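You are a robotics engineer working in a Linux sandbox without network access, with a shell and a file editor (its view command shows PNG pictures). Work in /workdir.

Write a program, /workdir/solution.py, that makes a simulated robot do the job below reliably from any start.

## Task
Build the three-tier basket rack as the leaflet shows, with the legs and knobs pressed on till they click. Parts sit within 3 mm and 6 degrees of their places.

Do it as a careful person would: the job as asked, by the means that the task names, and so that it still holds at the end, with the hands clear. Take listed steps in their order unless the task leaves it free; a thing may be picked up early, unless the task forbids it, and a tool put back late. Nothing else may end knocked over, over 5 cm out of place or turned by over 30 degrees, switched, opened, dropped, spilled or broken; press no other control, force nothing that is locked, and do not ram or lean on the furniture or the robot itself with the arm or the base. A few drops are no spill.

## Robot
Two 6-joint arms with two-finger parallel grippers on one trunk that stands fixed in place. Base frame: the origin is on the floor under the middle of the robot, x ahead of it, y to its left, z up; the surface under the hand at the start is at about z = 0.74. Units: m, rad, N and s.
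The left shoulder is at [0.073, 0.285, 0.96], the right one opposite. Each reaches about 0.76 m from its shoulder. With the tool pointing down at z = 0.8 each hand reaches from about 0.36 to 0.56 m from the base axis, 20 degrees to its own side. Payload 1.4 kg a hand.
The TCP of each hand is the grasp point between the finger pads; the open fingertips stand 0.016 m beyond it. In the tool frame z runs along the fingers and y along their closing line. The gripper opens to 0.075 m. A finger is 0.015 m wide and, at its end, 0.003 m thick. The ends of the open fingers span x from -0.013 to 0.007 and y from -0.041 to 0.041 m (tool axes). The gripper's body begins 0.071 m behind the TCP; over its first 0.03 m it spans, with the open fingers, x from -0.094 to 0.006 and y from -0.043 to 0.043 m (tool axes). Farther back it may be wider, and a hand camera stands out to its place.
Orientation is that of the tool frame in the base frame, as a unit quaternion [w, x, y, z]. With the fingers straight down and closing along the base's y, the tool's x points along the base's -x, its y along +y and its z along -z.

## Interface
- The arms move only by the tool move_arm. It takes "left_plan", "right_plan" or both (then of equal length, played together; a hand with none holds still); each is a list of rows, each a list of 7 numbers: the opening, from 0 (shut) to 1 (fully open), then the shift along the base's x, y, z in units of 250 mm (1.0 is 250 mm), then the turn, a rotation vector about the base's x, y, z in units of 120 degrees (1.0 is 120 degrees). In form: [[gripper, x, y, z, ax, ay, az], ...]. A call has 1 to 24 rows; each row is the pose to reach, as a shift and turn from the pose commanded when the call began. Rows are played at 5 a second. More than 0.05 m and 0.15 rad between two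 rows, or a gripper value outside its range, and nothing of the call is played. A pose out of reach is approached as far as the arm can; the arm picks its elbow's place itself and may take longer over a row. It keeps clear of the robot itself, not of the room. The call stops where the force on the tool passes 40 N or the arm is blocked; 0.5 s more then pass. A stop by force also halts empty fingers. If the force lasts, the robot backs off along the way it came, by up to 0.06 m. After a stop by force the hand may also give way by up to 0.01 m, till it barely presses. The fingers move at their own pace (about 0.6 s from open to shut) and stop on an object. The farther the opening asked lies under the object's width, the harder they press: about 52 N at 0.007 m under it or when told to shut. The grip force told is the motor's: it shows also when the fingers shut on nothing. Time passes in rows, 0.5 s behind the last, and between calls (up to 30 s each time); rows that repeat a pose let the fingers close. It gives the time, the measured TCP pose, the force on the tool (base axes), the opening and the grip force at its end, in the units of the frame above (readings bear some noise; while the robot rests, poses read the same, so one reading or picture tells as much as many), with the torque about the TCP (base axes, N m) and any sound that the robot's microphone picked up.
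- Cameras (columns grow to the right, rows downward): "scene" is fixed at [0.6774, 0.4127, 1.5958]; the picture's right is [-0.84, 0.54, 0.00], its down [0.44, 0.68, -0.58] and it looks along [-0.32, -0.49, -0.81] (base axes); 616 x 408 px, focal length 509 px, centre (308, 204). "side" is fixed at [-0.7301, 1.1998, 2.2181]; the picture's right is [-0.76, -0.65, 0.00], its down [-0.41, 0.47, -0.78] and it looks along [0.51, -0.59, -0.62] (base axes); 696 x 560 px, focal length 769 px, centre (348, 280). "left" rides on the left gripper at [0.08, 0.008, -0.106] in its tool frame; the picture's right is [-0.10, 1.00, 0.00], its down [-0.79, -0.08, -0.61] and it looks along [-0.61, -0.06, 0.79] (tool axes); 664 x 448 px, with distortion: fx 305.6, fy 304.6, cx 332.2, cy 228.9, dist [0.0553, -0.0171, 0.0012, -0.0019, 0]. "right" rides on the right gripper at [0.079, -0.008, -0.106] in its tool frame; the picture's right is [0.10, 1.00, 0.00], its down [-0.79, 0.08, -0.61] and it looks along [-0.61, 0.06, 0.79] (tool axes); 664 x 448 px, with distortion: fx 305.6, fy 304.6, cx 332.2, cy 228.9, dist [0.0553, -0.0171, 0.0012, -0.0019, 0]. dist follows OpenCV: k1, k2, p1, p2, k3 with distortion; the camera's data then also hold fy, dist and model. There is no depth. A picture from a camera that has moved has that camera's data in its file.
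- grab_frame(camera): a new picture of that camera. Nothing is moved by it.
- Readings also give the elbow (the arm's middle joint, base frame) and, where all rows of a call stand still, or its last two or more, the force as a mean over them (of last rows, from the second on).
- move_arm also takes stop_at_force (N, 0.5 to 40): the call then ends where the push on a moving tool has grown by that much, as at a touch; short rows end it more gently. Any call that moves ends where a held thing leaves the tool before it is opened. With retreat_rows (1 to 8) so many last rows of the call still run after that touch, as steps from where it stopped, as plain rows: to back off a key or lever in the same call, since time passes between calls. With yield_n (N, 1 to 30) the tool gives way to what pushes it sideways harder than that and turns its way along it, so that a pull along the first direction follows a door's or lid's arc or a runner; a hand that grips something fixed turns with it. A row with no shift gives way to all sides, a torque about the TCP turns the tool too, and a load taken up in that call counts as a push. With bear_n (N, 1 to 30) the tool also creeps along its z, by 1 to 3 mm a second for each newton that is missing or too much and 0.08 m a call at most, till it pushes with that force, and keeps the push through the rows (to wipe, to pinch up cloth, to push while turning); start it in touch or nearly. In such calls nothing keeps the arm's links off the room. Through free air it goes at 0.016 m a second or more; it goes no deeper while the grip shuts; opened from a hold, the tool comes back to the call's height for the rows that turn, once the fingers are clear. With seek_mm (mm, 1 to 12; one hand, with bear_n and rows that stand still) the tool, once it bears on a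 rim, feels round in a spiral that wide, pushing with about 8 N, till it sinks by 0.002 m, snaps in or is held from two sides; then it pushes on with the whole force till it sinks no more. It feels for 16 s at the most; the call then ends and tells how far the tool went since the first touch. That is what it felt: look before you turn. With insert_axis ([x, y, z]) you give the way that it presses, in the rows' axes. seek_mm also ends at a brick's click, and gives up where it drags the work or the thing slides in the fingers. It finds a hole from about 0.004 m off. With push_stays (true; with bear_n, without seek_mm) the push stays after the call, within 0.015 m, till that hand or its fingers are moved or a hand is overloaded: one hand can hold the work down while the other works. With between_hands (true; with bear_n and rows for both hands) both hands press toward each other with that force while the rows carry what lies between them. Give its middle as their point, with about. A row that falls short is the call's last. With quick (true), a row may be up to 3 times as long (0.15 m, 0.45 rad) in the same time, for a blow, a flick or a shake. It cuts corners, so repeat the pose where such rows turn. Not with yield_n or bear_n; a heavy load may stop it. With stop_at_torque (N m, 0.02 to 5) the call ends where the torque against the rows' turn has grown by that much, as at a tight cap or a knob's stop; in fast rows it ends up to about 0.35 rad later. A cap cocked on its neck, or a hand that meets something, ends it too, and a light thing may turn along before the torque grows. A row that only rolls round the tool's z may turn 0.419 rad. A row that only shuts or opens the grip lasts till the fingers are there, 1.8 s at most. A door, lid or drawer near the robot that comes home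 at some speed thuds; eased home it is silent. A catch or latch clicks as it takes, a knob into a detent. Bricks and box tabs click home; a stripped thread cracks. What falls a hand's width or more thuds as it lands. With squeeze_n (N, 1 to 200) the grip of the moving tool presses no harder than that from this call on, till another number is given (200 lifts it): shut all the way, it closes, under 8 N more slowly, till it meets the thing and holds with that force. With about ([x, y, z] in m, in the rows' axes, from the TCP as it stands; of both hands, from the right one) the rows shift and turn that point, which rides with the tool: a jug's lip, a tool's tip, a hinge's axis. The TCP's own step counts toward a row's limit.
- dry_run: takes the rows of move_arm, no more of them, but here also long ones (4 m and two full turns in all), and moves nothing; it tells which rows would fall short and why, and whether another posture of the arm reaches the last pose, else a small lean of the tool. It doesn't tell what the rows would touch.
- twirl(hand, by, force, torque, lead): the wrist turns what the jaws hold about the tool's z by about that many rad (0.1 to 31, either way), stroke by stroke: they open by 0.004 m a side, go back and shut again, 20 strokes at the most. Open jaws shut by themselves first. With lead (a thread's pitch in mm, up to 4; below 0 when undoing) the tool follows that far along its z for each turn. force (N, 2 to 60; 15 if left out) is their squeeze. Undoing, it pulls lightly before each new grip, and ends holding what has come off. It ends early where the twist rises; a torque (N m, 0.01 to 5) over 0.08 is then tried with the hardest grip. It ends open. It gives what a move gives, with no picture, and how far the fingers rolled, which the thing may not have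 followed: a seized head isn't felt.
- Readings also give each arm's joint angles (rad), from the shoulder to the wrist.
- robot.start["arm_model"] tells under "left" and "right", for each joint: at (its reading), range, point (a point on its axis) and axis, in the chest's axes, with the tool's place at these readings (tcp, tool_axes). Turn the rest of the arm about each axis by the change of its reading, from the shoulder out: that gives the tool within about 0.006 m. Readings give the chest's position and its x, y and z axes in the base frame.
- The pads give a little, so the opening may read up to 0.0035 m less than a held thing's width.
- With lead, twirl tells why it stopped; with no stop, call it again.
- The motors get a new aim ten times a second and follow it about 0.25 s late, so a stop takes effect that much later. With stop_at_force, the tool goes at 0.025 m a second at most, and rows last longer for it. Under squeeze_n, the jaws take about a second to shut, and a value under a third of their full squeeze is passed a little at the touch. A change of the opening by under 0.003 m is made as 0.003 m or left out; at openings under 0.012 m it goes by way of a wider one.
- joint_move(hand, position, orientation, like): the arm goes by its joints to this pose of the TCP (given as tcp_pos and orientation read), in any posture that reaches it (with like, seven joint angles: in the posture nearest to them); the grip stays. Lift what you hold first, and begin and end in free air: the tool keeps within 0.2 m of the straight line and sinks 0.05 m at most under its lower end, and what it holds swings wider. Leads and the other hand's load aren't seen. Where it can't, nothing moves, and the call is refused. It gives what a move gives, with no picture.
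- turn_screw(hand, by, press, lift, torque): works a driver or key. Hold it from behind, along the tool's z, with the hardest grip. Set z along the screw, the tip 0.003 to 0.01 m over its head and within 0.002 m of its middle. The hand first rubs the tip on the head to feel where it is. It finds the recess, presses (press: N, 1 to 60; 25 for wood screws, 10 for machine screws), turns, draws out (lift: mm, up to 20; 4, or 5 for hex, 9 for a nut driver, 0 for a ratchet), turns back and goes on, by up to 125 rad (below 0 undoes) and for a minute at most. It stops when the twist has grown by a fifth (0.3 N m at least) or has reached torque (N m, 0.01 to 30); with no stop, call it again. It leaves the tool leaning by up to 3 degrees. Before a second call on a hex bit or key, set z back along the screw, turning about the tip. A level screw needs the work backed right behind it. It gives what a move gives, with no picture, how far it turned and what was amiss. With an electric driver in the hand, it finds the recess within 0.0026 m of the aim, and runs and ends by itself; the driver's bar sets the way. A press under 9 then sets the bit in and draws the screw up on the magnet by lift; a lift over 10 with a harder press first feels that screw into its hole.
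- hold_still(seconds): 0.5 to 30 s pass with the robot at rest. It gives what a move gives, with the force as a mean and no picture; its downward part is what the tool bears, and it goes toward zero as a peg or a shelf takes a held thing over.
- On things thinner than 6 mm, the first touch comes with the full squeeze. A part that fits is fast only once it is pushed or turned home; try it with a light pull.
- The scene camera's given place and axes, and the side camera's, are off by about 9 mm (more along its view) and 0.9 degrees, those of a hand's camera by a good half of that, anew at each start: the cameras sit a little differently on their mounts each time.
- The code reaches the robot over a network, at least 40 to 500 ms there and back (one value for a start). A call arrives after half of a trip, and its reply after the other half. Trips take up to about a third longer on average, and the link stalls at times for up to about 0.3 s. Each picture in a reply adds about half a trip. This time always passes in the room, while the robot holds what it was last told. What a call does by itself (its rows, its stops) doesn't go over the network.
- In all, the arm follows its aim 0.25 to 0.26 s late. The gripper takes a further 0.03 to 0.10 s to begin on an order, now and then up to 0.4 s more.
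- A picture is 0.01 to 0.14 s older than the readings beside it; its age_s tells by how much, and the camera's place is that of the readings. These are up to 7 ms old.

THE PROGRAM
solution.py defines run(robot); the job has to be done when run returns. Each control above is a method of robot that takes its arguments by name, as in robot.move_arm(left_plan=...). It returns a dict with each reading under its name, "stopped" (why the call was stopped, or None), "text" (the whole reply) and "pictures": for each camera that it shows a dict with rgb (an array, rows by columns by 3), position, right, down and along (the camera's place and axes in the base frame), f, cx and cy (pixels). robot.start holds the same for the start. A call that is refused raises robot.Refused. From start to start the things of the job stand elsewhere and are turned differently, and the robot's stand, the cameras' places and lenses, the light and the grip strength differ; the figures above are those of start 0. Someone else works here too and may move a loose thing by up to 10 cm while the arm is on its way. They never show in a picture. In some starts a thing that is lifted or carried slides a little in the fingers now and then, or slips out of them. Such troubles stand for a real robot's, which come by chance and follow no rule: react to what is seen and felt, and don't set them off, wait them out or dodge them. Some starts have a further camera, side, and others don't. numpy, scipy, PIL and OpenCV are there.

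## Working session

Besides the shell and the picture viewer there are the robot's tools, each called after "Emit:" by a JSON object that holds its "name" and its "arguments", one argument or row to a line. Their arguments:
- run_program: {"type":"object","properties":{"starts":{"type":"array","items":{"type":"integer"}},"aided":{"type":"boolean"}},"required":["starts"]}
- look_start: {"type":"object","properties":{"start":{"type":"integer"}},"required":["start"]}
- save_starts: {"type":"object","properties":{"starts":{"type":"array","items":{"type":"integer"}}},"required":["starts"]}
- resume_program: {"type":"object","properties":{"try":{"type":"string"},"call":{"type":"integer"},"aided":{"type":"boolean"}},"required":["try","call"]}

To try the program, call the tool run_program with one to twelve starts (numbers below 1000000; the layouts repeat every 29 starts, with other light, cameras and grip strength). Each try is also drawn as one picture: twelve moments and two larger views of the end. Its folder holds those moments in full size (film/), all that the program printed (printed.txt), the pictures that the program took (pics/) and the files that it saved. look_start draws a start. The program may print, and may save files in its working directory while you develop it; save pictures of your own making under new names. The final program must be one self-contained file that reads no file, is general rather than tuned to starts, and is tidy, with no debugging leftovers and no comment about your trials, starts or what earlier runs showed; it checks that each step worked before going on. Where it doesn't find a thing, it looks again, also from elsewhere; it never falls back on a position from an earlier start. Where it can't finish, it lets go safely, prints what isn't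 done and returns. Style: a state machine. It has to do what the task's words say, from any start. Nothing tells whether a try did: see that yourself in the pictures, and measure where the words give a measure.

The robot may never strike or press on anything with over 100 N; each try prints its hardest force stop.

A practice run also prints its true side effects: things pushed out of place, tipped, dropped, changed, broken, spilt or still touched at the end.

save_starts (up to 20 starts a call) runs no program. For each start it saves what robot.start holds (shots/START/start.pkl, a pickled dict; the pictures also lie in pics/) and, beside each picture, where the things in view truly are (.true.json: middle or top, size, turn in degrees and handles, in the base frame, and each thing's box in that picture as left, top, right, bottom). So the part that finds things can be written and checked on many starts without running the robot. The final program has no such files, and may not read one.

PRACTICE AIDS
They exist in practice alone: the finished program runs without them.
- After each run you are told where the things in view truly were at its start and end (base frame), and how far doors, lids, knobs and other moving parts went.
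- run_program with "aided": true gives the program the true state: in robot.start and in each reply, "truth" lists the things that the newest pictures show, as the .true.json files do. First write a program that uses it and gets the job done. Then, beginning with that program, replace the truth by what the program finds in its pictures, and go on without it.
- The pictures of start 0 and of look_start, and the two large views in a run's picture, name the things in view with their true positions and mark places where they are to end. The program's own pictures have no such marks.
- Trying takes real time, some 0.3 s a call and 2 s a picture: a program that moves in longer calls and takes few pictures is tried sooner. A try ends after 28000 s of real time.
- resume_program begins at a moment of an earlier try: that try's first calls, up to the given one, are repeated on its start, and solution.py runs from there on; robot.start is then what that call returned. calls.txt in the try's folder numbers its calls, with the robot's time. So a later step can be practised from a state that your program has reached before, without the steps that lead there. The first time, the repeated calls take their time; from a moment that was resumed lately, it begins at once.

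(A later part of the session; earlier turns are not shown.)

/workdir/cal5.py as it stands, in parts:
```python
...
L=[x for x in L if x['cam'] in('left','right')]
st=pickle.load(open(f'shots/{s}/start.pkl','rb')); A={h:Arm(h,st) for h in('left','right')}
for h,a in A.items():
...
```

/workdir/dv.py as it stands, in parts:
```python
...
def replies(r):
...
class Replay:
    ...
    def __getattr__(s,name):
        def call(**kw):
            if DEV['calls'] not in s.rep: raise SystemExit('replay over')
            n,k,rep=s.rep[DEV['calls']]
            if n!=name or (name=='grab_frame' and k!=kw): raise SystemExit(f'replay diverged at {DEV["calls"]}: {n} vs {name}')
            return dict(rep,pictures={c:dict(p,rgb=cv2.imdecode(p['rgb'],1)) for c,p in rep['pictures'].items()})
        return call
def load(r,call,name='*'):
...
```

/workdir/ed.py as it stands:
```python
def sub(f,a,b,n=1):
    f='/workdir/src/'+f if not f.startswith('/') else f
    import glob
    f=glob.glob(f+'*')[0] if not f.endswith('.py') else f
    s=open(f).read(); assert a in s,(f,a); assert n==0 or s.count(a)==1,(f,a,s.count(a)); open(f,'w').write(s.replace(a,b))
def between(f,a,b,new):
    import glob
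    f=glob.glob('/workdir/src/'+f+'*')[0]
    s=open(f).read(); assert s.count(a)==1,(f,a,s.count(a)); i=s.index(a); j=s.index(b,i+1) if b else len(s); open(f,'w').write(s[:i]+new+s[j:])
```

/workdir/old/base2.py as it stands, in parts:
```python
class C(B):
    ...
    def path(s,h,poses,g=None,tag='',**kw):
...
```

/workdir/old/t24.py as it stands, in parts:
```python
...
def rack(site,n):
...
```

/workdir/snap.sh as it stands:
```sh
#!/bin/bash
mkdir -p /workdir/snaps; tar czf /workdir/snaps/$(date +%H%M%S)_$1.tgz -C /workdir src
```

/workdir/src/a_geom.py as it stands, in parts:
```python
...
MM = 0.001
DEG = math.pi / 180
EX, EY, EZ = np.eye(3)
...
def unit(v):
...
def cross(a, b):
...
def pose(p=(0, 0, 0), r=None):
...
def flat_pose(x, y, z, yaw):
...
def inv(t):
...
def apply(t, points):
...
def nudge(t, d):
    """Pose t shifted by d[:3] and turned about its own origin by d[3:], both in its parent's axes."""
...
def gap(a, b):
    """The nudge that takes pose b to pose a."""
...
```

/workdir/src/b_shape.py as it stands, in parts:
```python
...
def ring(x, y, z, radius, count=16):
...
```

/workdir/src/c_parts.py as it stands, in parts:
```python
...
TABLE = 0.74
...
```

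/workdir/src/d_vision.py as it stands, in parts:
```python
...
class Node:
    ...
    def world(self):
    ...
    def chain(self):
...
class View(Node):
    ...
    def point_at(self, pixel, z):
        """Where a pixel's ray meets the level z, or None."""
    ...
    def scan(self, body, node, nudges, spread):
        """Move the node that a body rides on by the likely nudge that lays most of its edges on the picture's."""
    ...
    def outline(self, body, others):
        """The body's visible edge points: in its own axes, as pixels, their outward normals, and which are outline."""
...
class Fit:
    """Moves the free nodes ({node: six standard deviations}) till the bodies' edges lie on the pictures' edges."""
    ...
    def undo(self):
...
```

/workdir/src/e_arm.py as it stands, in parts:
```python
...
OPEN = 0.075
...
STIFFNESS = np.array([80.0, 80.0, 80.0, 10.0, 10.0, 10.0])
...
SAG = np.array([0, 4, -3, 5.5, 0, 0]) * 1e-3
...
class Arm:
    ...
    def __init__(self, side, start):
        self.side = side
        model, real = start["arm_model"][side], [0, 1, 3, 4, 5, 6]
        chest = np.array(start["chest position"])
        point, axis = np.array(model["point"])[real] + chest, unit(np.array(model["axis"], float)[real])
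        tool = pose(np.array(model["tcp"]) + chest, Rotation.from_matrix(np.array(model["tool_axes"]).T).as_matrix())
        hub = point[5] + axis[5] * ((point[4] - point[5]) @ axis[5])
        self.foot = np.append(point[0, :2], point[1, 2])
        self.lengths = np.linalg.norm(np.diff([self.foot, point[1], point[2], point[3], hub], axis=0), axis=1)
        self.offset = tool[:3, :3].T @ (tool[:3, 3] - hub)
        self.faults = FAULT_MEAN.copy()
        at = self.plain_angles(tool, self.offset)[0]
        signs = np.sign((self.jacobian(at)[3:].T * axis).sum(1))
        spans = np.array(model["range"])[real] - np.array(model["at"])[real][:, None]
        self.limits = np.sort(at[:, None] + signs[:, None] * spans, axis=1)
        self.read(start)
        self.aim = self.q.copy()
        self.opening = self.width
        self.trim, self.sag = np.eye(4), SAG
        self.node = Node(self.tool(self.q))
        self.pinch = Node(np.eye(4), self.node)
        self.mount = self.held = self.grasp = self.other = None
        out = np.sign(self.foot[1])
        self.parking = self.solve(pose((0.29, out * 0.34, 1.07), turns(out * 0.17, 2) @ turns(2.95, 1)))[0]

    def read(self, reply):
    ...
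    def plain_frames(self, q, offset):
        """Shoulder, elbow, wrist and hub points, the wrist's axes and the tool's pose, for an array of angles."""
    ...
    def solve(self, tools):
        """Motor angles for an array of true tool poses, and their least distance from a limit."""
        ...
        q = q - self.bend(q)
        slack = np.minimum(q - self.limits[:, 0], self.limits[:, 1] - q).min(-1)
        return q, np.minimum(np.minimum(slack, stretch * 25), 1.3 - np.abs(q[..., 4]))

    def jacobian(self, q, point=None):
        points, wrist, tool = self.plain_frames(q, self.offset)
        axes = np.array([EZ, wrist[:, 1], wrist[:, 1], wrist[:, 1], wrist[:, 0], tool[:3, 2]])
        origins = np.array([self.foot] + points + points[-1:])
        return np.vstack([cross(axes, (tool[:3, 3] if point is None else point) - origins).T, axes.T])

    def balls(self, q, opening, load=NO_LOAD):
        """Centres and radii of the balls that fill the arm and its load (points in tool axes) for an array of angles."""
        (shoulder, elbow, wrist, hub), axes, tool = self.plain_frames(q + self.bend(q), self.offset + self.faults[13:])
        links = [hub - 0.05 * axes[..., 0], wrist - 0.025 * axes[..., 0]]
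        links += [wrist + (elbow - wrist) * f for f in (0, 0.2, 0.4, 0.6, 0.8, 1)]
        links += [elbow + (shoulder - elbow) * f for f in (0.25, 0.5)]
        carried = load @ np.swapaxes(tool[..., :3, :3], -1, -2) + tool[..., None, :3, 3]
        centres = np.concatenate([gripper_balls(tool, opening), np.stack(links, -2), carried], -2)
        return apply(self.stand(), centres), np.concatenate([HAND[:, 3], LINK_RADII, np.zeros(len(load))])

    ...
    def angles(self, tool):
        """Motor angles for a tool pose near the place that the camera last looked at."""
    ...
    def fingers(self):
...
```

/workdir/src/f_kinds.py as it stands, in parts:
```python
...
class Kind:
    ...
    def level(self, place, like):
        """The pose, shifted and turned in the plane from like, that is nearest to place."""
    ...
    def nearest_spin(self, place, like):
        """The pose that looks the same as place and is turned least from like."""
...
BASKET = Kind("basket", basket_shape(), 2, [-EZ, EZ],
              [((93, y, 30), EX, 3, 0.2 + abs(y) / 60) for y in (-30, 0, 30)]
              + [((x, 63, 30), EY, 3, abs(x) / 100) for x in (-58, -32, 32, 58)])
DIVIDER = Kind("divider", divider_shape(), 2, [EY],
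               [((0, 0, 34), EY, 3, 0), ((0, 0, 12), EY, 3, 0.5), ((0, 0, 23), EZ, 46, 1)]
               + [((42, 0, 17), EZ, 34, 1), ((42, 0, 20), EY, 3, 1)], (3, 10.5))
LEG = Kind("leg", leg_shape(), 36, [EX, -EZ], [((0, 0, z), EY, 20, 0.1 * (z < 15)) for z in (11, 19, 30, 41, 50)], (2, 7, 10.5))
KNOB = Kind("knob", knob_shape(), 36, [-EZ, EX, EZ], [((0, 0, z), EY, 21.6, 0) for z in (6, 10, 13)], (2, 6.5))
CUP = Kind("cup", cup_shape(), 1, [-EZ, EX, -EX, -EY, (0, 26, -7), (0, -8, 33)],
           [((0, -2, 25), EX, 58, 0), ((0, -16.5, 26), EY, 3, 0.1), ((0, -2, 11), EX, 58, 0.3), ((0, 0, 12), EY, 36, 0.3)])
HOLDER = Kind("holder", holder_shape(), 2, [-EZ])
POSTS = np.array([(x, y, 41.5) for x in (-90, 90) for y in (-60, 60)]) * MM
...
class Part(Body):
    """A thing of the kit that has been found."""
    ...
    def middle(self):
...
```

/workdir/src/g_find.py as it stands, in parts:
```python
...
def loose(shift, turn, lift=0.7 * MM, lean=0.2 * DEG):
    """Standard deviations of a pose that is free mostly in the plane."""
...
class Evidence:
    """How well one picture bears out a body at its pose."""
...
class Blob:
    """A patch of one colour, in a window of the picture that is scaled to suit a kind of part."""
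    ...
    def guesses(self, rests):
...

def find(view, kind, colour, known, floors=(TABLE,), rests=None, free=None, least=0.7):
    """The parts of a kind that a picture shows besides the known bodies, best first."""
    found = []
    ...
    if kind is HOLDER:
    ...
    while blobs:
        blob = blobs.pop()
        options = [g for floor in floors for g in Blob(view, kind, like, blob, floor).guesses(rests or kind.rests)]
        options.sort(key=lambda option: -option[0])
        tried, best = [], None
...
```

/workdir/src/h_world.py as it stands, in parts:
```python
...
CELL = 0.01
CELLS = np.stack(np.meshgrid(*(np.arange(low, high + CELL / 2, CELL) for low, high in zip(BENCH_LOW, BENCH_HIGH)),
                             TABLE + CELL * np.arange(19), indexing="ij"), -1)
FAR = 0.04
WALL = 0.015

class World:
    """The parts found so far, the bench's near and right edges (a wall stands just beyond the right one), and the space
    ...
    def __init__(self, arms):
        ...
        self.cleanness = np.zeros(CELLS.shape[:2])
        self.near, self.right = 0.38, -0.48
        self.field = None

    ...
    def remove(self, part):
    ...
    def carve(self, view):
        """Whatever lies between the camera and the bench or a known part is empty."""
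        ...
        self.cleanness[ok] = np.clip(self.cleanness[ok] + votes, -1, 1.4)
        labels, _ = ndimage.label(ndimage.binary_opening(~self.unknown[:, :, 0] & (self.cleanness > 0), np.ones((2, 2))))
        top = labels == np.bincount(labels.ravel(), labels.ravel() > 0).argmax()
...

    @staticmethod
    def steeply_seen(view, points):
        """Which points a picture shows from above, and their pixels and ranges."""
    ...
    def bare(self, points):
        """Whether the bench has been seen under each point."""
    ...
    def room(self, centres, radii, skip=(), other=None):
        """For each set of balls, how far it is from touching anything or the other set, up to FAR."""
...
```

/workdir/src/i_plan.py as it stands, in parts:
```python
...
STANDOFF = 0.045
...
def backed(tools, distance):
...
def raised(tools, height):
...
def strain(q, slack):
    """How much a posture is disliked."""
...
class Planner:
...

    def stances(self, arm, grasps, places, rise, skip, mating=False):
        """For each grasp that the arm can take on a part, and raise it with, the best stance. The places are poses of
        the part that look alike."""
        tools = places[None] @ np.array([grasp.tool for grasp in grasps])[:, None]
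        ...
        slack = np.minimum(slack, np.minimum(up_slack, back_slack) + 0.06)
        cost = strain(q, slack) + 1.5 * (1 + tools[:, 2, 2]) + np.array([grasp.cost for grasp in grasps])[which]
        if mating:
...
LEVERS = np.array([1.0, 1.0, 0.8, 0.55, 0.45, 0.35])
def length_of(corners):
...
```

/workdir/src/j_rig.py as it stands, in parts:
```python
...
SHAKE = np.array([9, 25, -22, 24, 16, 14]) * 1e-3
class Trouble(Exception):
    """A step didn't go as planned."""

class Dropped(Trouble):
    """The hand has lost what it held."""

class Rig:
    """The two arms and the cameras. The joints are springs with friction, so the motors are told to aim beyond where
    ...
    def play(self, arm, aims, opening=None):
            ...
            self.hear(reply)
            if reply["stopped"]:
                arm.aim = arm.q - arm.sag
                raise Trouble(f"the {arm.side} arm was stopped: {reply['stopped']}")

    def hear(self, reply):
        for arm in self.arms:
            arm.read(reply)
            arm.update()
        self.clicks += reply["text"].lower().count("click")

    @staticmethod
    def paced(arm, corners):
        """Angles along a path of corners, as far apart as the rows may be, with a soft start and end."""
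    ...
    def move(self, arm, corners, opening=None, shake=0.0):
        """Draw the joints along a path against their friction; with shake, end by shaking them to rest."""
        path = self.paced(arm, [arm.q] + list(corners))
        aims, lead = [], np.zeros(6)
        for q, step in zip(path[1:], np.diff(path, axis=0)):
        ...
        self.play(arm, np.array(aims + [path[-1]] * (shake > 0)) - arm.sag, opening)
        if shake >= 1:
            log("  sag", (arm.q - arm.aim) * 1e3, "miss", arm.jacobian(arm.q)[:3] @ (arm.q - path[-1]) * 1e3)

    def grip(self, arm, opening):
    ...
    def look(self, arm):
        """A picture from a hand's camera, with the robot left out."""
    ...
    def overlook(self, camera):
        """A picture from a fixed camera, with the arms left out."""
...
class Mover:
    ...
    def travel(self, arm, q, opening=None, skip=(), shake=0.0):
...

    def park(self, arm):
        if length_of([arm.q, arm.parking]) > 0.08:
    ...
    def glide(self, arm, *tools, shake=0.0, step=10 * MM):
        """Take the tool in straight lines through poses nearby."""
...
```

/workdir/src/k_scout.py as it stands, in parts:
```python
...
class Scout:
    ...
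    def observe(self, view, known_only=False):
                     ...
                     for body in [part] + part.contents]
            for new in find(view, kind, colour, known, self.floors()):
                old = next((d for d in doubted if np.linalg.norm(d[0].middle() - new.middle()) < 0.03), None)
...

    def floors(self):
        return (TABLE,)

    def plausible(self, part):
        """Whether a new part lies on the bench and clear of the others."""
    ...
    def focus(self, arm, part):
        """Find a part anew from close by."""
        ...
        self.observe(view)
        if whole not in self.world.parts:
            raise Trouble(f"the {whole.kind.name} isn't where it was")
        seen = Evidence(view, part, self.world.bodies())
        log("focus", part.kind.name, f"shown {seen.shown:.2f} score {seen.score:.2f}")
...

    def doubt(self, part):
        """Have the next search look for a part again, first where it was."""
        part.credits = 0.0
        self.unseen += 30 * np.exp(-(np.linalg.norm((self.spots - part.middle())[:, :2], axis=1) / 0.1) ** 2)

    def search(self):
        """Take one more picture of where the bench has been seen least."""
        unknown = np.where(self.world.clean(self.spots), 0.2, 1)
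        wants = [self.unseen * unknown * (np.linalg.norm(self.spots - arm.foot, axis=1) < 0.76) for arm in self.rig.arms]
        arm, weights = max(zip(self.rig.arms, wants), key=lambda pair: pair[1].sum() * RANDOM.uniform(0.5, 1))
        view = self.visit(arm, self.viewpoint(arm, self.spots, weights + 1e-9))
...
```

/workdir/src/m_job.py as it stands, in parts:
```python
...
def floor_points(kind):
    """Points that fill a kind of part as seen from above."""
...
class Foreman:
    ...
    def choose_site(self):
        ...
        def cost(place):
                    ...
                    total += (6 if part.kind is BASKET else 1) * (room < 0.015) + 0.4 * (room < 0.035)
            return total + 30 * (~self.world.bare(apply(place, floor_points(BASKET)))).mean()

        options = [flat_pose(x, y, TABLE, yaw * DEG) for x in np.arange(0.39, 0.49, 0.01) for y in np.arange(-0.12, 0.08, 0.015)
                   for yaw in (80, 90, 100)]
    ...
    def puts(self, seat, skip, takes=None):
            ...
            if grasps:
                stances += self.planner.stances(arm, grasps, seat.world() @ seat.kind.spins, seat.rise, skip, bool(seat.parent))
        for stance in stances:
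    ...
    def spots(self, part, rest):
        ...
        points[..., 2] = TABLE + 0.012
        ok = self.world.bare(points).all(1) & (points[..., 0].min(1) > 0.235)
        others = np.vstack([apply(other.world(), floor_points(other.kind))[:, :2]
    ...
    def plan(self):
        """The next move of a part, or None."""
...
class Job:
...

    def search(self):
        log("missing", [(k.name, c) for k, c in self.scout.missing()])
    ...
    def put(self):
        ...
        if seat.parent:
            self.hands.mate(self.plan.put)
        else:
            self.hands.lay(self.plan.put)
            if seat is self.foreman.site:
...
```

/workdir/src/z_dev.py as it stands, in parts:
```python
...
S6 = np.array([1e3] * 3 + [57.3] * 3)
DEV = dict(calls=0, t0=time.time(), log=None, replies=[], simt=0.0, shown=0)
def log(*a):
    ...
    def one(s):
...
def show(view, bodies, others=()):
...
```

View /workdir/tmp/a.png

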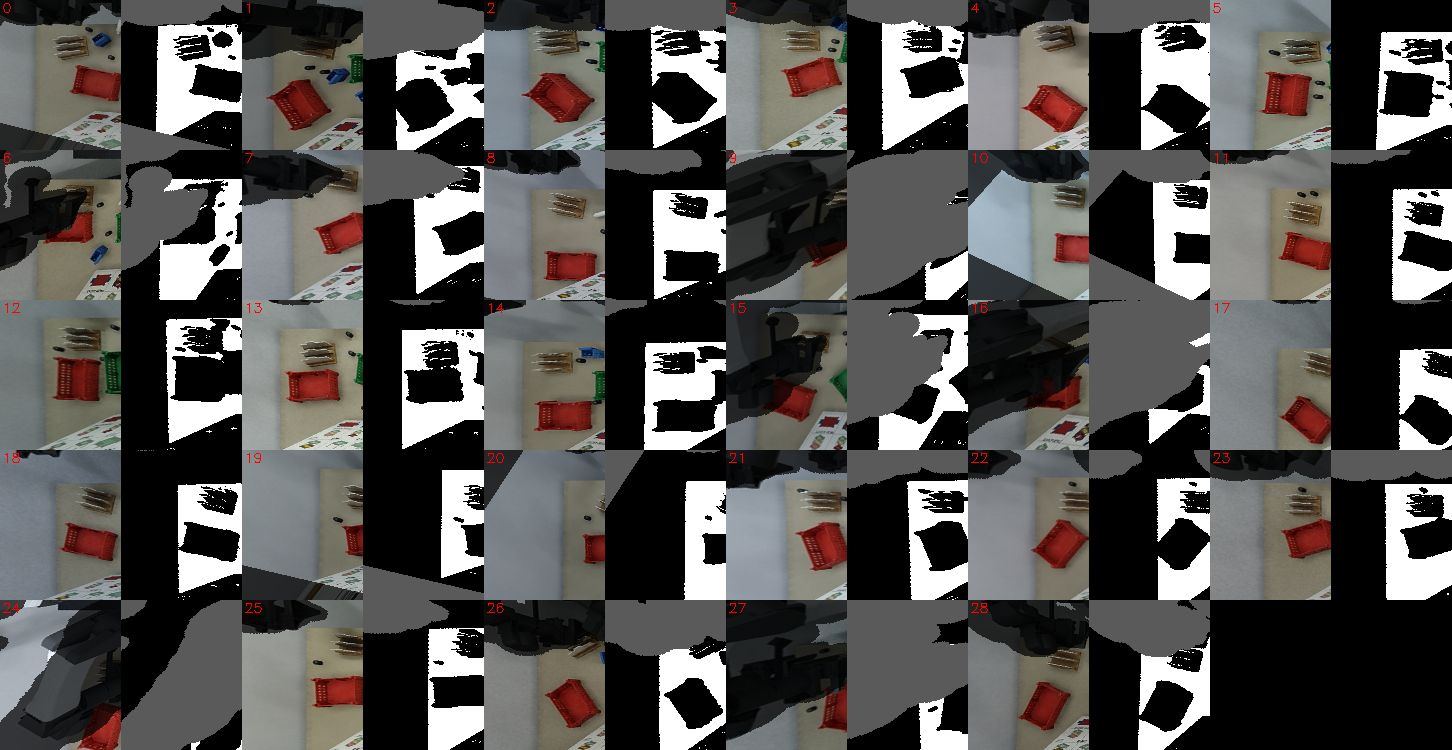

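```bash
cd /workdir && python3 - <<'E'
from ed import *
between('h_','        labels, _ = ndimage.label(','    @staticmethod\n    def steeply_seen','''        top = ndimage.binary_opening(~self.unknown[:, :, 0] & (self.cleanness > 0), np.ones((3, 3)))
        self.near = min([0.385] + list(CELLS[top.sum(1) > 14, 0, 0, 0] - CELL))
        self.right = min([-0.48] + list(CELLS[0, top.sum(0) > 6, 0, 1] - CELL))

''')
sub('h_','WALL = 0.015','WALL = 0.025')
sub('h_','self.near, self.right = 0.38, -0.48','self.near, self.right = 0.385, -0.48')
E
cat > d2.py <<'E'
exec(open('dv.py').read())
import json
class Fake:
    def __init__(s,st): s.start=st
    def grab_frame(s,camera): return s.start
for s in range(29):
    st=pickle.load(open(f'shots/{s}/start.pkl','rb')); rig=Rig(Fake(st)); W=World(rig.arms); row=[]
    for c in('scene','side'):
        if c in st['pictures']: W.carve(rig.overlook(c)); row.append((round(W.near,2),round(W.right,2)))
    print(s,np.array(row).ravel(),end=' | ')
for r in('011_start24','011_start20','011_start17'):
    R=replies(r); job,_=load(r,0); a=job.rig.arms[1]; W=World(job.rig.arms); DEV['calls']=3; job.rig.hear(R[3][2]); W.carve(job.rig.overlook('scene')); row=[]
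    for n,(name,kw,rep) in R.items():
        if rep.get('stopped'):
            a.read(rep); c,rr=a.balls(a.q,OPEN); row.append((c[:,1]-rr).min()*1e3)
    print(r,W.near,W.right,np.array(row))
E
python3 d2.py
```

```text
0 [ 0.26 -0.72  0.21 -0.72] | 1 [ 0.27 -0.73  0.27 -0.73] | 2 [ 0.22 -0.66  0.23 -0.63] | 3 [ 0.22 -0.72  0.22 -0.72] | 4 [ 0.25 -0.64  0.25 -0.64] | 5 [ 0.31 -0.67  0.31 -0.67] | 6 [ 0.3  -0.71  0.29 -0.71] | 7 [ 0.23 -0.64  0.23 -0.63] | 8 [ 0.34 -0.66  0.34 -0.69] | 9 [ 0.28 -0.5   0.27 -0.58] | 10 [ 0.28 -0.58  0.28 -0.58] | 11 [ 0.34 -0.59  0.34 -0.59] | 12 [ 0.23 -0.66  0.23 -0.66] | 13 [ 0.29 -0.7   0.29 -0.7 ] | 14 [ 0.35 -0.7   0.33 -0.7 ] | 15 [ 0.22 -0.74  0.23 -0.73] | 16 [ 0.28 -0.59  0.29 -0.63] | 17 [ 0.39 -0.56  0.39 -0.56] | 18 [ 0.3  -0.61  0.3  -0.61] | 19 [ 0.25 -0.51  0.25 -0.51] | 20 [ 0.3 -0.5  0.3 -0.5] | 21 [ 0.29 -0.59  0.29 -0.59] | 22 [ 0.29 -0.55  0.29 -0.55] | 23 [ 0.32 -0.62  0.32 -0.62] | 24 [ 0.35 -0.48  0.34 -0.54] | 25 [ 0.29 -0.57  0.29 -0.57] | 26 [ 0.25 -0.63  0.22 -0.63] | 27 [ 0.35 -0.53  0.35 -0.51] | 28 [ 0.31 -0.65  0.31 -0.65] | 011_start24 0.35000000000000014 -0.5399999999999998 [-552.85 -551.73 -552.91 -556.78 -555.23 -553.07]
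011_start20 0.3000000000000001 -0.4999999999999998 [-557.29 -557.41 -558.42 -558.93 -558.81 -557.98]
011_start17 0.385 -0.5599999999999998 [-600.85 -601.65 -601.94]
```

```bash
cd /workdir && python3 - <<'E'
exec(open('dv.py').read())
R=replies('013_start0')
print({k:v for k,v in R[135][2].items() if k not in('text','pictures') and not k.startswith(('left','right'))})
E
cat plan29.py; ls runs/013_start0/dev/*.jpg | tail -3
```

```text
{'stopped': None, 'time': 350.7, 'chest position': [-0.0001, -0.0, 0.96], 'chest axes': [[1.0, 0.0, 0.0], [0.0, 1.0, 0.0], [0.0, 0.0, 1.0]], 'heard': 'snap'}
exec(open('dv.py').read())
import json
ims=[]
for s in range(29):
    im=np.full((330,400,3),255,np.uint8)
    P=lambda x,y:(int(200-y*300),int(310-(x-.0)*300+40))
    cv2.line(im,P(.2,-.7),P(.2,.7),(0,0,0),1)
    for y in(.3,-.3): cv2.circle(im,P(.06,y),int(.6*300),(220,220,220),1)
    seen={}
    for f in sorted(glob.glob(f'shots/{s}/pics/*.true.json')):
        d=json.load(open(f)); d=d['things'] if isinstance(d,dict) and 'things' in d else d
        for t in d:
            seen[json.dumps([t.get('name'),t.get('middle') or t.get('centre')])]=t
    if s==0: print(list(seen.values())[0])
    for t in seen.values():
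        c=t.get('middle') or t.get('centre'); sz=t['size']; yaw=t.get('yaw',t.get('turn',0))
        col={'rack basket':(0,150,0),'rack leg':(90,90,90),'cutlery cup':(255,0,0),'basket divider':(0,128,255)}.get(t['name'],(0,0,255))
        L=(sz[2],sz[0]) if t['name']=='rack leg' and sz[2]>sz[0] else sz[:2]
        R=rot(EZ*yaw*DEG)[:2,:2]
        cv2.polylines(im,[np.array([P(*(np.array(c[:2])+R@[i*L[0]/2,j*L[1]/2])) for i,j in((1,1),(1,-1),(-1,-1),(-1,1))])],True,col,1)
    cv2.rectangle(im,P(.43-.071,-.02-.101),P(.43+.071,-.02+.101),(255,0,255),1)
    cv2.putText(im,str(s),(5,110),0,.6,(0,0,0),1); ims.append(im[85:310,10:390])
mont(ims,'tmp/plan29.png',5,1)
runs/013_start0/dev/v0140_11.jpg
runs/013_start0/dev/v0142_12.jpg
runs/013_start0/dev/v0145_13.jpg
```

```bash
cd /workdir && ./snap.sh before_mate >/dev/null; python3 - <<'E'
from ed import *
# arm
between('e_','    def jacobian(self, q, point=None):','    def balls(self','''    def jacobian(self, q, point=None):
        points, wrist, tool = self.plain_frames(q, self.offset)
        axes = np.stack([np.zeros_like(points[0]) + EZ] + [wrist[..., 1]] * 3 + [wrist[..., 0], tool[..., :3, 2]], -2)
        origins = np.stack([np.zeros_like(points[0]) + self.foot] + points + points[-1:], -2)
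        levers = (tool[..., :3, 3] if point is None else point)[..., None, :] - origins
        return np.swapaxes(np.concatenate([cross(axes, levers), axes], -1), -1, -2)

    def pushing(self, q, point, force):
        """How far beyond these angles the motors must aim for the arm to push with a force at a point."""
        return force @ self.jacobian(q, point)[..., :3, :] / STIFFNESS

    def slack(self, q):
        return np.minimum(q - self.limits[:, 0], self.limits[:, 1] - q).min(-1)

''')
sub('e_','''        slack = np.minimum(q - self.limits[:, 0], self.limits[:, 1] - q).min(-1)
        return q, np.minimum(np.minimum(slack, stretch * 25), 1.3 - np.abs(q[..., 4]))''','''        return q, np.minimum(np.minimum(self.slack(q), stretch * 25), 1.3 - np.abs(q[..., 4]))''')
sub('e_','''        self.trim, self.sag = np.eye(4), SAG
''','''        self.trim, self.sag = np.eye(4), SAG
        self.trail, self.adrift = np.array([self.q]), False
''')
# planner
sub('i_','def stances(self, arm, grasps, places, rise, skip, mating=False):','def stances(self, arm, grasps, places, rise, skip, mating=False, press=0.0):')
sub('i_','''the part that look alike."""''','''the part that look alike. When mating, the camera must see under the part; press is a force to be exerted."""''')
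sub('i_','''        cost = strain(q, slack) + 1.5''','''        if press:
            slack = np.minimum(slack, arm.slack(q + arm.pushing(q, places[0, :3, 3], -press * EZ)) + 0.1)
        cost = strain(q, slack) + 1.5''')
# rig
between('j_','class Dropped(Trouble):','class Rig:','')
sub('j_','''            if reply["stopped"]:
                arm.aim = arm.q - arm.sag
                raise Trouble(f"the {arm.side} arm was stopped: {reply['stopped']}")
''','''            if reply["stopped"]:
                arm.aim, arm.adrift = arm.q, True
                raise Stopped(arm, reply["stopped"])
            if any(self.has_lost(each) for each in self.arms):
                raise Trouble("a part has slipped out of the fingers")

    @staticmethod
    def has_lost(arm):
        return arm.held is not None and arm.width < 0.4 * arm.grasp.width
''')
sub('j_','''class Rig:''','''class Stopped(Trouble):
    """A move ended early."""

    def __init__(self, arm, why):
        super().__init__(f"the {arm.side} arm was stopped: {why}")
        self.arm = arm


class Rig:''')
sub('j_','''        self.clicks += reply["text"].lower().count("click")''','''        self.clicks += sum(str(reply.get("heard")).count(sound) for sound in ("click", "snap"))''')
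sub('j_','''        path = self.paced(arm, [arm.q] + list(corners))
''','''        path = arm.trail = self.paced(arm, [arm.q] + list(corners))
''')
sub('j_','''        if shake >= 1:
            log("  sag", (arm.q - arm.aim) * 1e3, "miss", arm.jacobian(arm.q)[:3] @ (arm.q - path[-1]) * 1e3)
''','''        if arm.adrift and shake > 0.7 and not (arm.held and arm.held.kind is BASKET):
            arm.aim, arm.adrift = arm.q - arm.sag, False
        if shake >= 1:  # DEV
            log("  sag", (arm.q - arm.aim) * 1e3, "miss", arm.jacobian(arm.q)[:3] @ (arm.q - path[-1]) * 1e3)

    def push(self, arm, q, point, force, shake=0.0):
        """From these angles, push with a force at a point of the held part and ease off. Counts the clicks heard."""
        lean, clicks = arm.pushing(q, point, force), self.clicks
        shares = [(0.3, 0), (0.65, 0), (1, 1), (1, -1), (1, 0.7), (1, -0.4), (0.5, 0), (0.2, 0), (0.04, 0), (0.04, 0)]
        arm.trail = np.array([arm.q])
        self.play(arm, [q - arm.sag + lean * share + SHAKE * shake * size for share, size in shares])
        return self.clicks - clicks
''')
sub('j_','''    def park(self, arm):''','''    def back_out(self, arm):
        """Go back a little along the way that the arm came."""
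        reached = np.linalg.norm((arm.trail - arm.q) * LEVERS, axis=1).argmin()
        way = [q for q in arm.trail[:reached + 1][::-1] if length_of([q, arm.q]) < 0.2]
        if way:
            self.rig.move(arm, way, shake=0.75)

    def park(self, arm):''')
# find
sub('g_','def find(view, kind, colour, known, floors=(TABLE,), rests=None, free=None, least=0.7):','''def floor_under(view, mask, known):
    """The level of the basket's floor, or else the bench, on which a patch of the picture lies."""
    pixel, floors = np.argwhere(mask).mean(0)[::-1], [TABLE]
    for basket in known:
        if basket.kind is BASKET and basket.world()[2, 2] > 0.99:
            floor = basket.world()[2, 3] + FLOOR
            point = view.point_at(pixel, floor + 8 * MM)
            if point is not None and (np.abs(apply(inv(basket.world()), point)[:2]) < POSTS[-1, :2]).all():
                floors.append(floor)
    return max(floors)


def find(view, kind, colour, known, rests=None, free=None, least=0.7):''')
sub('g_','''        options = [g for floor in floors for g in Blob(view, kind, like, blob, floor).guesses(rests or kind.rests)]
''','''        floor = TABLE if kind in (BASKET, HOLDER) else floor_under(view, blob, known)
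        options = Blob(view, kind, like, blob, floor).guesses(rests or kind.rests)
''')
sub('f_','''KIT = [''','''FLOOR = 5.9 * MM
KIT = [''')
sub('k_','find(view, kind, colour, known, self.floors())','find(view, kind, colour, known)')
between('k_','    def floors(self):','    def plausible','')
between('k_','    def doubt(self, part):','    def search(self):','''    def doubt(self, part):
        """Have the next search look for a part again, first where it was."""
        part.credits = 0.0
        self.unseen += 30 * np.exp(-(np.linalg.norm((self.spots - part.middle())[:, :2], axis=1) / 0.1) ** 2)

    def forget(self, part):
        self.doubt(part)
        self.world.remove(part)

''')
sub('k_','''        if whole not in self.world.parts:
''','''        if whole not in self.world.parts:
            self.doubt(whole)
''')
E
cat > src/l_hands.py <<'E'


# ---------------------------------------------------------------- the rack

PITCH = 101.2 * MM
STUD = 12 * MM
HOVER = 8 * MM
PRESSES = (19, 23, 27, 31)


class Seat(Node):
    """Where a part is to go. Over the last `depth` of its way down it slides on to what is there. A cup is brought
    in sideways, along its seat's y, till it leans on the wall."""

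    def __init__(self, kind, colour, place, parent=None, depth=0.0):
        super().__init__(place, parent)
        self.kind, self.colour, self.depth = kind, colour, depth
        self.ghost = Part(kind, colour, np.eye(4), self)
        self.part = None
        self.rise = max(depth + HOVER, 0.02)
        self.clicks = parent is not None and kind in (LEG, KNOB)
        self.sideways = EY * (parent is not None and kind is CUP)

    def over(self, height, short=0.0):
        return raised(self.world() @ pose(-short * self.sideways), height)


def leaflet():
    """The leaflet's steps, each a list of seats. The first seat is the rack's site on the bench."""
    steps, basket = [], None
    for colour, post in (("green", (LEG, "white")), ("yellow", (LEG, "white")), ("red", (KNOB, "black"))):
        basket = Seat(BASKET, colour, pose(PITCH * EZ), basket, STUD if basket else 0.0)
        steps += [[basket], [Seat(DIVIDER, "white", flat_pose(0, 0, FLOOR, 90 * DEG), basket, 36 * MM)],
                  [Seat(*post, pose(point), basket, STUD) for point in POSTS]]
    return steps + [[Seat(CUP, "blue", flat_pose(end * 113 * MM, 0, 0, end * 90 * DEG), basket, 16 * MM) for end in (-1, 1)]]


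# ---------------------------------------------------------------- what the hands do

ARM_PLAY = np.array([1.5 * MM] * 3 + [0.3 * DEG] * 3)
PINCH_PLAY = np.array([3 * MM, 0.4 * MM, 3 * MM, 0.7 * DEG, 4 * DEG, 0.7 * DEG])


def slides(shift, step, turn):
    """A lattice of the ways in which a part can slide between the pads (mm and degrees)."""
    shifts = np.arange(-shift, shift + 0.1, step) * MM
    return np.array([(x, 0, z, 0, angle * DEG, 0) for x in shifts for z in shifts[::2] for angle in np.arange(-turn, turn + 1, 2.5 * step)])


SLIDES = (slides(9, 0.75, 15), slides(24, 1.5, 60))


def lift_of(part):
    return 0.03 if part.world()[2, 3] > TABLE + 4 * MM and part.kind in (DIVIDER, BASKET, CUP) else 0.02


def size_of(way):
    """The length of a nudge, a degree counting about as much as a millimetre."""
    return np.linalg.norm(way * [1, 1, 1, 0.05, 0.05, 0.05])


class Hands:
    def __init__(self, rig, world, planner, mover, scout):
        self.rig, self.world, self.planner, self.mover, self.scout = rig, world, planner, mover, scout

    def take(self, stance):
        """Look at a part from close by, grip it and lift it."""
        arm, grasp, part = stance.arm, stance.grasp, stance.at
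        arm.trim = np.eye(4)
        for _ in range(3):
            before = stance.tool
            self.mover.travel(arm, arm.angles(backed(before, STANDOFF)), grasp.opening, shake=0.75)
            self.scout.focus(arm, part)
            place = part.kind.nearest_spin(part.world(), stance.place)
            stances = self.planner.stances(arm, [grasp], place[None], lift_of(part), [part])
            if not stances:
                raise Trouble(f"there is no room to grip the {part.kind.name} that way")
            stance = stances[0]
            log("restance", gap(stance.tool, before) * S6)
            if size_of(gap(stance.tool, before)) < 8 * MM:
                break
        lift = lift_of(part)
        self.close(arm, part, grasp, stance.place)
        self.mover.glide(arm, raised(arm.node.place, lift))

    def close(self, arm, part, grasp, place):
        """Move in and shut the fingers on a part that is at this pose."""
        self.mover.glide(arm, backed(place @ grasp.tool, 0.025), place @ grasp.tool, shake=0.625)
        log("at grasp", gap(arm.node.place, place @ grasp.tool) * S6)
        self.rig.grip(arm, 0.0)
        log("closed", arm.width * 1e3, grasp.width * 1e3)
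        if not max(grasp.width - 4.5 * MM, MM) < arm.width < grasp.width + 2 * MM:
            self.rig.grip(arm, grasp.opening)
            self.mover.glide(arm, backed(arm.node.place, STANDOFF))
            raise Trouble(f"the fingers didn't get the {part.kind.name}")
        self.world.remove(part)
        self.world.parts.append(part)
        off = gap(inv(arm.node.place) @ place @ grasp.tool, np.eye(4))
        arm.pinch.place = nudge(np.eye(4), off * [1, 0, 1, 0, 1, 0])
        part.place, part.parent = inv(grasp.tool), arm.pinch
        arm.held, arm.grasp = part, grasp

    def hand_over(self, give, receive):
        """One hand holds the part out, and the other takes it."""
        giver, taker, part = give.arm, receive.arm, give.arm.held
        self.mover.travel(giver, give.q, shake=0.75)
        self.sight(giver)
        taker.trim = np.eye(4)
        place = part.kind.nearest_spin(part.world(), receive.place)
        self.mover.travel(taker, taker.angles(backed(place @ receive.grasp.tool, STANDOFF)), receive.grasp.opening, shake=0.75)
        view = self.rig.look(taker)
        before = taker.node.place  # DEV
        Fit([view], {taker.node: 1.5 * ARM_PLAY}, [part] + giver.fingers(), self.world.bodies(), reach=3)
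        log("  pass fit", gap(taker.node.place, before) * S6, Evidence(view, part, self.world.bodies()).__dict__)
        show(view, [part] + giver.fingers())
        taker.trim = taker.node.place @ inv(taker.tool(taker.q))
        self.close(taker, part, receive.grasp, place)
        self.let_go(giver)
        self.mover.park(giver)

    def let_go(self, arm):
        """Open the fingers and draw them back."""
        arm.held, arm.sag = None, SAG
        self.rig.grip(arm, arm.grasp.opening)
        self.mover.glide(arm, backed(arm.node.place, STANDOFF))

    def find_held(self, view, arm):
        """Find how the part lies in the fingers."""
        part, others, before = arm.held, self.world.bodies(), arm.pinch.place
        for lattice, play in zip(SLIDES, (PINCH_PLAY, PINCH_PLAY * [4, 1, 4, 1, 5, 1])):
            arm.pinch.place = before
            if part.kind is not BASKET or lattice is SLIDES[1]:
                view.scan(part, arm.pinch, lattice, play)
            Fit([view], {arm.pinch: play}, [part], others, reach=30 if part.kind is BASKET else 3)
            seen = Evidence(view, part, others)
            log("  held", part.kind.name, f"shown {seen.shown:.2f} score {seen.score:.2f} edges {seen.edges:.2f}", gap(arm.pinch.place, before) * S6)
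            if seen.edges > 0.62:
                return
        show(view, [part], others)
        arm.pinch.place = before
        raise Trouble(f"the {part.kind.name} in the fingers can't be made out")

    def find_rack(self, view, arm, basket):
        """Find where the hand is by a basket of the rack. Returns the play of what was moved, and the parts to see."""
        others, site = self.world.bodies(), basket.chain()[-1]
        free = {arm.node: ARM_PLAY, basket: loose(0.5 * MM, 0.3 * DEG, 0.5 * MM, 0.3 * DEG),
                site: loose(3 * MM, 2 * DEG, 0.01 * MM, 0.01 * DEG)}
        for reach in (12, 30):
            fit = Fit([view], free, [basket.part], others, reach)
            seen = Evidence(view, basket.part, others)
            log("  rack", f"shown {seen.shown:.2f} score {seen.score:.2f} edges {seen.edges:.2f}", [gap(n.place, p) * S6 for n, p in zip(fit.free, fit.priors)])
            if seen.score > 0.72:
                return free, [part for part in self.world.parts if part.built and basket in part.chain()]
            show(view, [basket.part], others)
            fit.undo()
        raise Lost(f"the {basket.colour} basket isn't where it was")

    def sight(self, arm, seat=None):
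        """Find in a picture how the part lies in the fingers, and where the hand is by the basket that has the seat."""
        view = self.rig.look(arm)
        self.find_held(view, arm)
        free, bodies = self.find_rack(view, arm, seat.parent) if seat and seat.parent else ({}, [])
        Fit([view], {arm.pinch: PINCH_PLAY, **free}, [arm.held] + bodies, self.world.bodies(), reach=3)
        arm.trim = arm.node.place @ inv(arm.tool(arm.q))
        show(view, [arm.held] + bodies, self.world.bodies())
        if size_of(gap(arm.pinch.place, np.eye(4))) > 9 * MM:
            raise Trouble(f"the {arm.held.kind.name} has slid in the fingers")

    def tool_for(self, arm, place):
        """The tool's pose that has the held part at a pose that looks like this one."""
        return arm.held.kind.nearest_spin(place, arm.held.world()) @ inv(arm.pinch.place @ arm.held.place)

    def miss(self, arm, place):
        return gap(arm.held.world(), arm.held.kind.nearest_spin(place, arm.held.world()))

    def hover(self, stance):
        """Carry the part to just over its seat."""
        arm, seat = stance.arm, stance.at
        place = seat.kind.nearest_spin(seat.over(seat.rise, 12 * MM), stance.place)
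        self.mover.travel(arm, arm.angles(place @ inv(arm.pinch.place @ arm.held.place)), shake=1.0)
        if seat.kind is BASKET and not arm.adrift:
            arm.sag = arm.q - arm.aim

    def lay(self, stance):
        """Set the held part down on the bench."""
        arm, part, seat = stance.arm, stance.arm.held, stance.at
        self.hover(stance)
        self.sight(arm)
        self.mover.glide(arm, self.tool_for(arm, seat.over(4 * MM)))
        self.mover.glide(arm, self.tool_for(arm, seat.over(-1.5 * MM)), shake=0.5, step=3 * MM)
        log("laid", self.miss(arm, seat.world()) * S6)
        part.place, part.parent = part.kind.level(part.world(), part.kind.nearest_spin(seat.world(), part.world())), None
        self.let_go(arm)
        self.scout.focus(arm, part)

    def peek(self, arm, seat):
        """Look past a held basket, from wherever nearby most of the rack's top shows."""
        view, centre = self.rig.look(arm), self.tool_for(arm, seat.over(seat.rise + 4 * MM))
        others, here, options = self.world.bodies(), arm.node.place, []
        below = [part for part in self.world.parts if part.built and seat.parent in part.chain()]
        for shift in ring(0, 0, 0, 0.04, 8):
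            tool = pose(shift) @ centre
            q, slack = arm.solve(inv(arm.trim) @ tool)
            if slack > 0.05 and self.world.room(*arm.balls(q, arm.width, arm.load())) > 6 * MM:
                arm.node.place = tool
                options.append((sum(len(view.outline(part, others)[0]) for part in below), tool))
        arm.node.place = here
        log("peek", [count for count, _ in options])
        self.mover.glide(arm, max(options, key=lambda option: option[0], default=(0, centre))[1], shake=1.0)
        self.sight(arm, seat)
        self.mover.glide(arm, self.tool_for(arm, seat.over(seat.rise)))

    def align(self, arm, seat, dither):
        """Bring the part to just over where it starts to slide on."""
        for _ in range(3):
            self.mover.glide(arm, self.tool_for(arm, dither @ seat.over(seat.depth + 4 * MM, 5 * MM)), shake=1.0)
            sag = arm.q - arm.aim
            self.sight(arm, None if seat.kind is BASKET else seat)
            miss = self.miss(arm, dither @ seat.over(seat.depth + 4 * MM, 5 * MM))
            log("aligned", miss * S6)
            if size_of(miss * [1, 1, 0.3, 0.5, 0.5, 1]) < 1.1 * MM:
                break
            arm.sag = (arm.sag + sag) / 2

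    def enter(self, arm, seat, dither):
        """Lower the part gently and say whether it went on."""
        tools = [self.tool_for(arm, dither @ seat.over(height, -1.0 * MM)) for height in (seat.depth + 3 * MM, seat.depth - 6 * MM, 0)]
        self.mover.glide(arm, *tools, step=2.5 * MM if seat.depth < 0.02 else 4 * MM)
        log("down", self.miss(arm, seat.world()) * S6, arm.force)
        point = (arm.node.place[:3, 3] + seat.world()[:3, 3]) / 2 if seat.kind is BASKET else seat.world()[:3, 3]
        self.rig.push(arm, arm.angles(tools[-1]), point, -3.5 * EZ, shake=0.7)
        log("nudged", self.miss(arm, seat.world()) * S6, arm.force)
        self.sight(arm, None if seat.kind is BASKET else seat)
        miss = self.miss(arm, seat.world())
        log("seen", miss * S6)
        return miss[2] < 4.5 * MM and np.linalg.norm(miss[:2]) < 3 * MM and np.linalg.norm(miss[3:]) < (2.5 if seat.kind is BASKET else 6) * DEG

    def press(self, arm, seat):
        """Press harder and harder till the part clicks. The push leans toward the rack's middle, lest the rack tip."""
        point, site = seat.world()[:3, 3], seat.chain()[-1].world()[:3, 3]
        way = unit(unit((site - point) * [1, 1, 0]) * 0.1 - EZ)
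        q = arm.angles(self.tool_for(arm, seat.world()))
        for force in PRESSES:
            clicks = self.rig.push(arm, q, point, force * way)
            log("pressed", force, clicks, self.miss(arm, seat.world()) * S6)
            if clicks:
                return
        raise Trouble(f"the {seat.kind.name} doesn't click")

    def mate(self, stance):
        """Slide the held part on to its seat, press it home if it is to click, and let go."""
        arm, part, seat = stance.arm, stance.arm.held, stance.at
        self.hover(stance)
        for attempt in range(5):
            dither = pose(min(attempt, 1) * 1.2 * MM * ring(0, 0, 0, 1, 4)[attempt % 4])
            if seat.kind is BASKET:
                self.peek(arm, seat)
            else:
                self.sight(arm, seat)
            self.align(arm, seat, dither)
            if self.enter(arm, seat, dither):
                break
            self.mover.glide(arm, raised(arm.node.place, seat.rise - self.miss(arm, seat.world())[2]), shake=0.75)
        else:
            raise Trouble(f"the {seat.kind.name} won't go on")
        if seat.clicks:
            self.press(arm, seat)
        part.place, part.parent = seat.kind.nearest_spin(seat.world(), part.world()), None
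        self.let_go(arm)

    def check(self, arm, part, seat):
        """Whether a picture shows the part on its seat."""
        view, others = self.rig.look(arm), self.world.bodies()
        free, bodies = ({arm.node: ARM_PLAY}, []) if seat.kind is BASKET else self.find_rack(view, arm, seat.parent)
        part.place = seat.kind.nearest_spin(seat.world(), part.place)
        Fit([view], {part: loose(2 * MM, 2 * DEG, 2 * MM, 2 * DEG)}, [part], others, reach=3 if part.colour == "white" else 12)
        Fit([view], {part: loose(2 * MM, 2 * DEG, 2 * MM, 2 * DEG), **free}, [part] + bodies, others, reach=3)
        seen, miss = Evidence(view, part, others), gap(part.place, seat.kind.nearest_spin(seat.world(), part.place))
        log("CHECK", part.kind.name, f"shown {seen.shown:.2f} score {seen.score:.2f} edges {seen.edges:.2f}", miss * S6)
        show(view, [part] + bodies, others)
        return True
E
python3 - <<'E'
from ed import *
sub('j_','''class Stopped(Trouble):''','''class Lost(Trouble):
    """The rack isn't where it was."""


class Stopped(Trouble):''')
sub('m_','''seat.rise, skip, bool(seat.parent))''','''seat.rise, skip, bool(seat.parent),
                                                PRESSES[1] * seat.clicks)''')
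sub('m_','''(points[..., 0].min(1) > 0.235)''','''(points[..., 0].min(1) > self.world.near + 0.025)''')
sub('m_','''            return total + 30 * (~self.world.bare(apply(place, floor_points(BASKET)))).mean()
''','''            points = apply(place, floor_points(BASKET))
            return total + 30 * (~self.world.bare(points)).mean() + 2000 * max(self.world.near + 0.018 - points[:, 0].min(), 0)
''')
sub('m_','np.arange(0.39, 0.49, 0.01)','np.arange(0.39, 0.505, 0.01)')
sub('m_','''            self.hands.mate(self.plan.put)
''','''            self.hands.mate(self.plan.put)
            self.hands.check(self.plan.put.arm, part, seat)
''')
E
python3 build.py
```

```text
None
```

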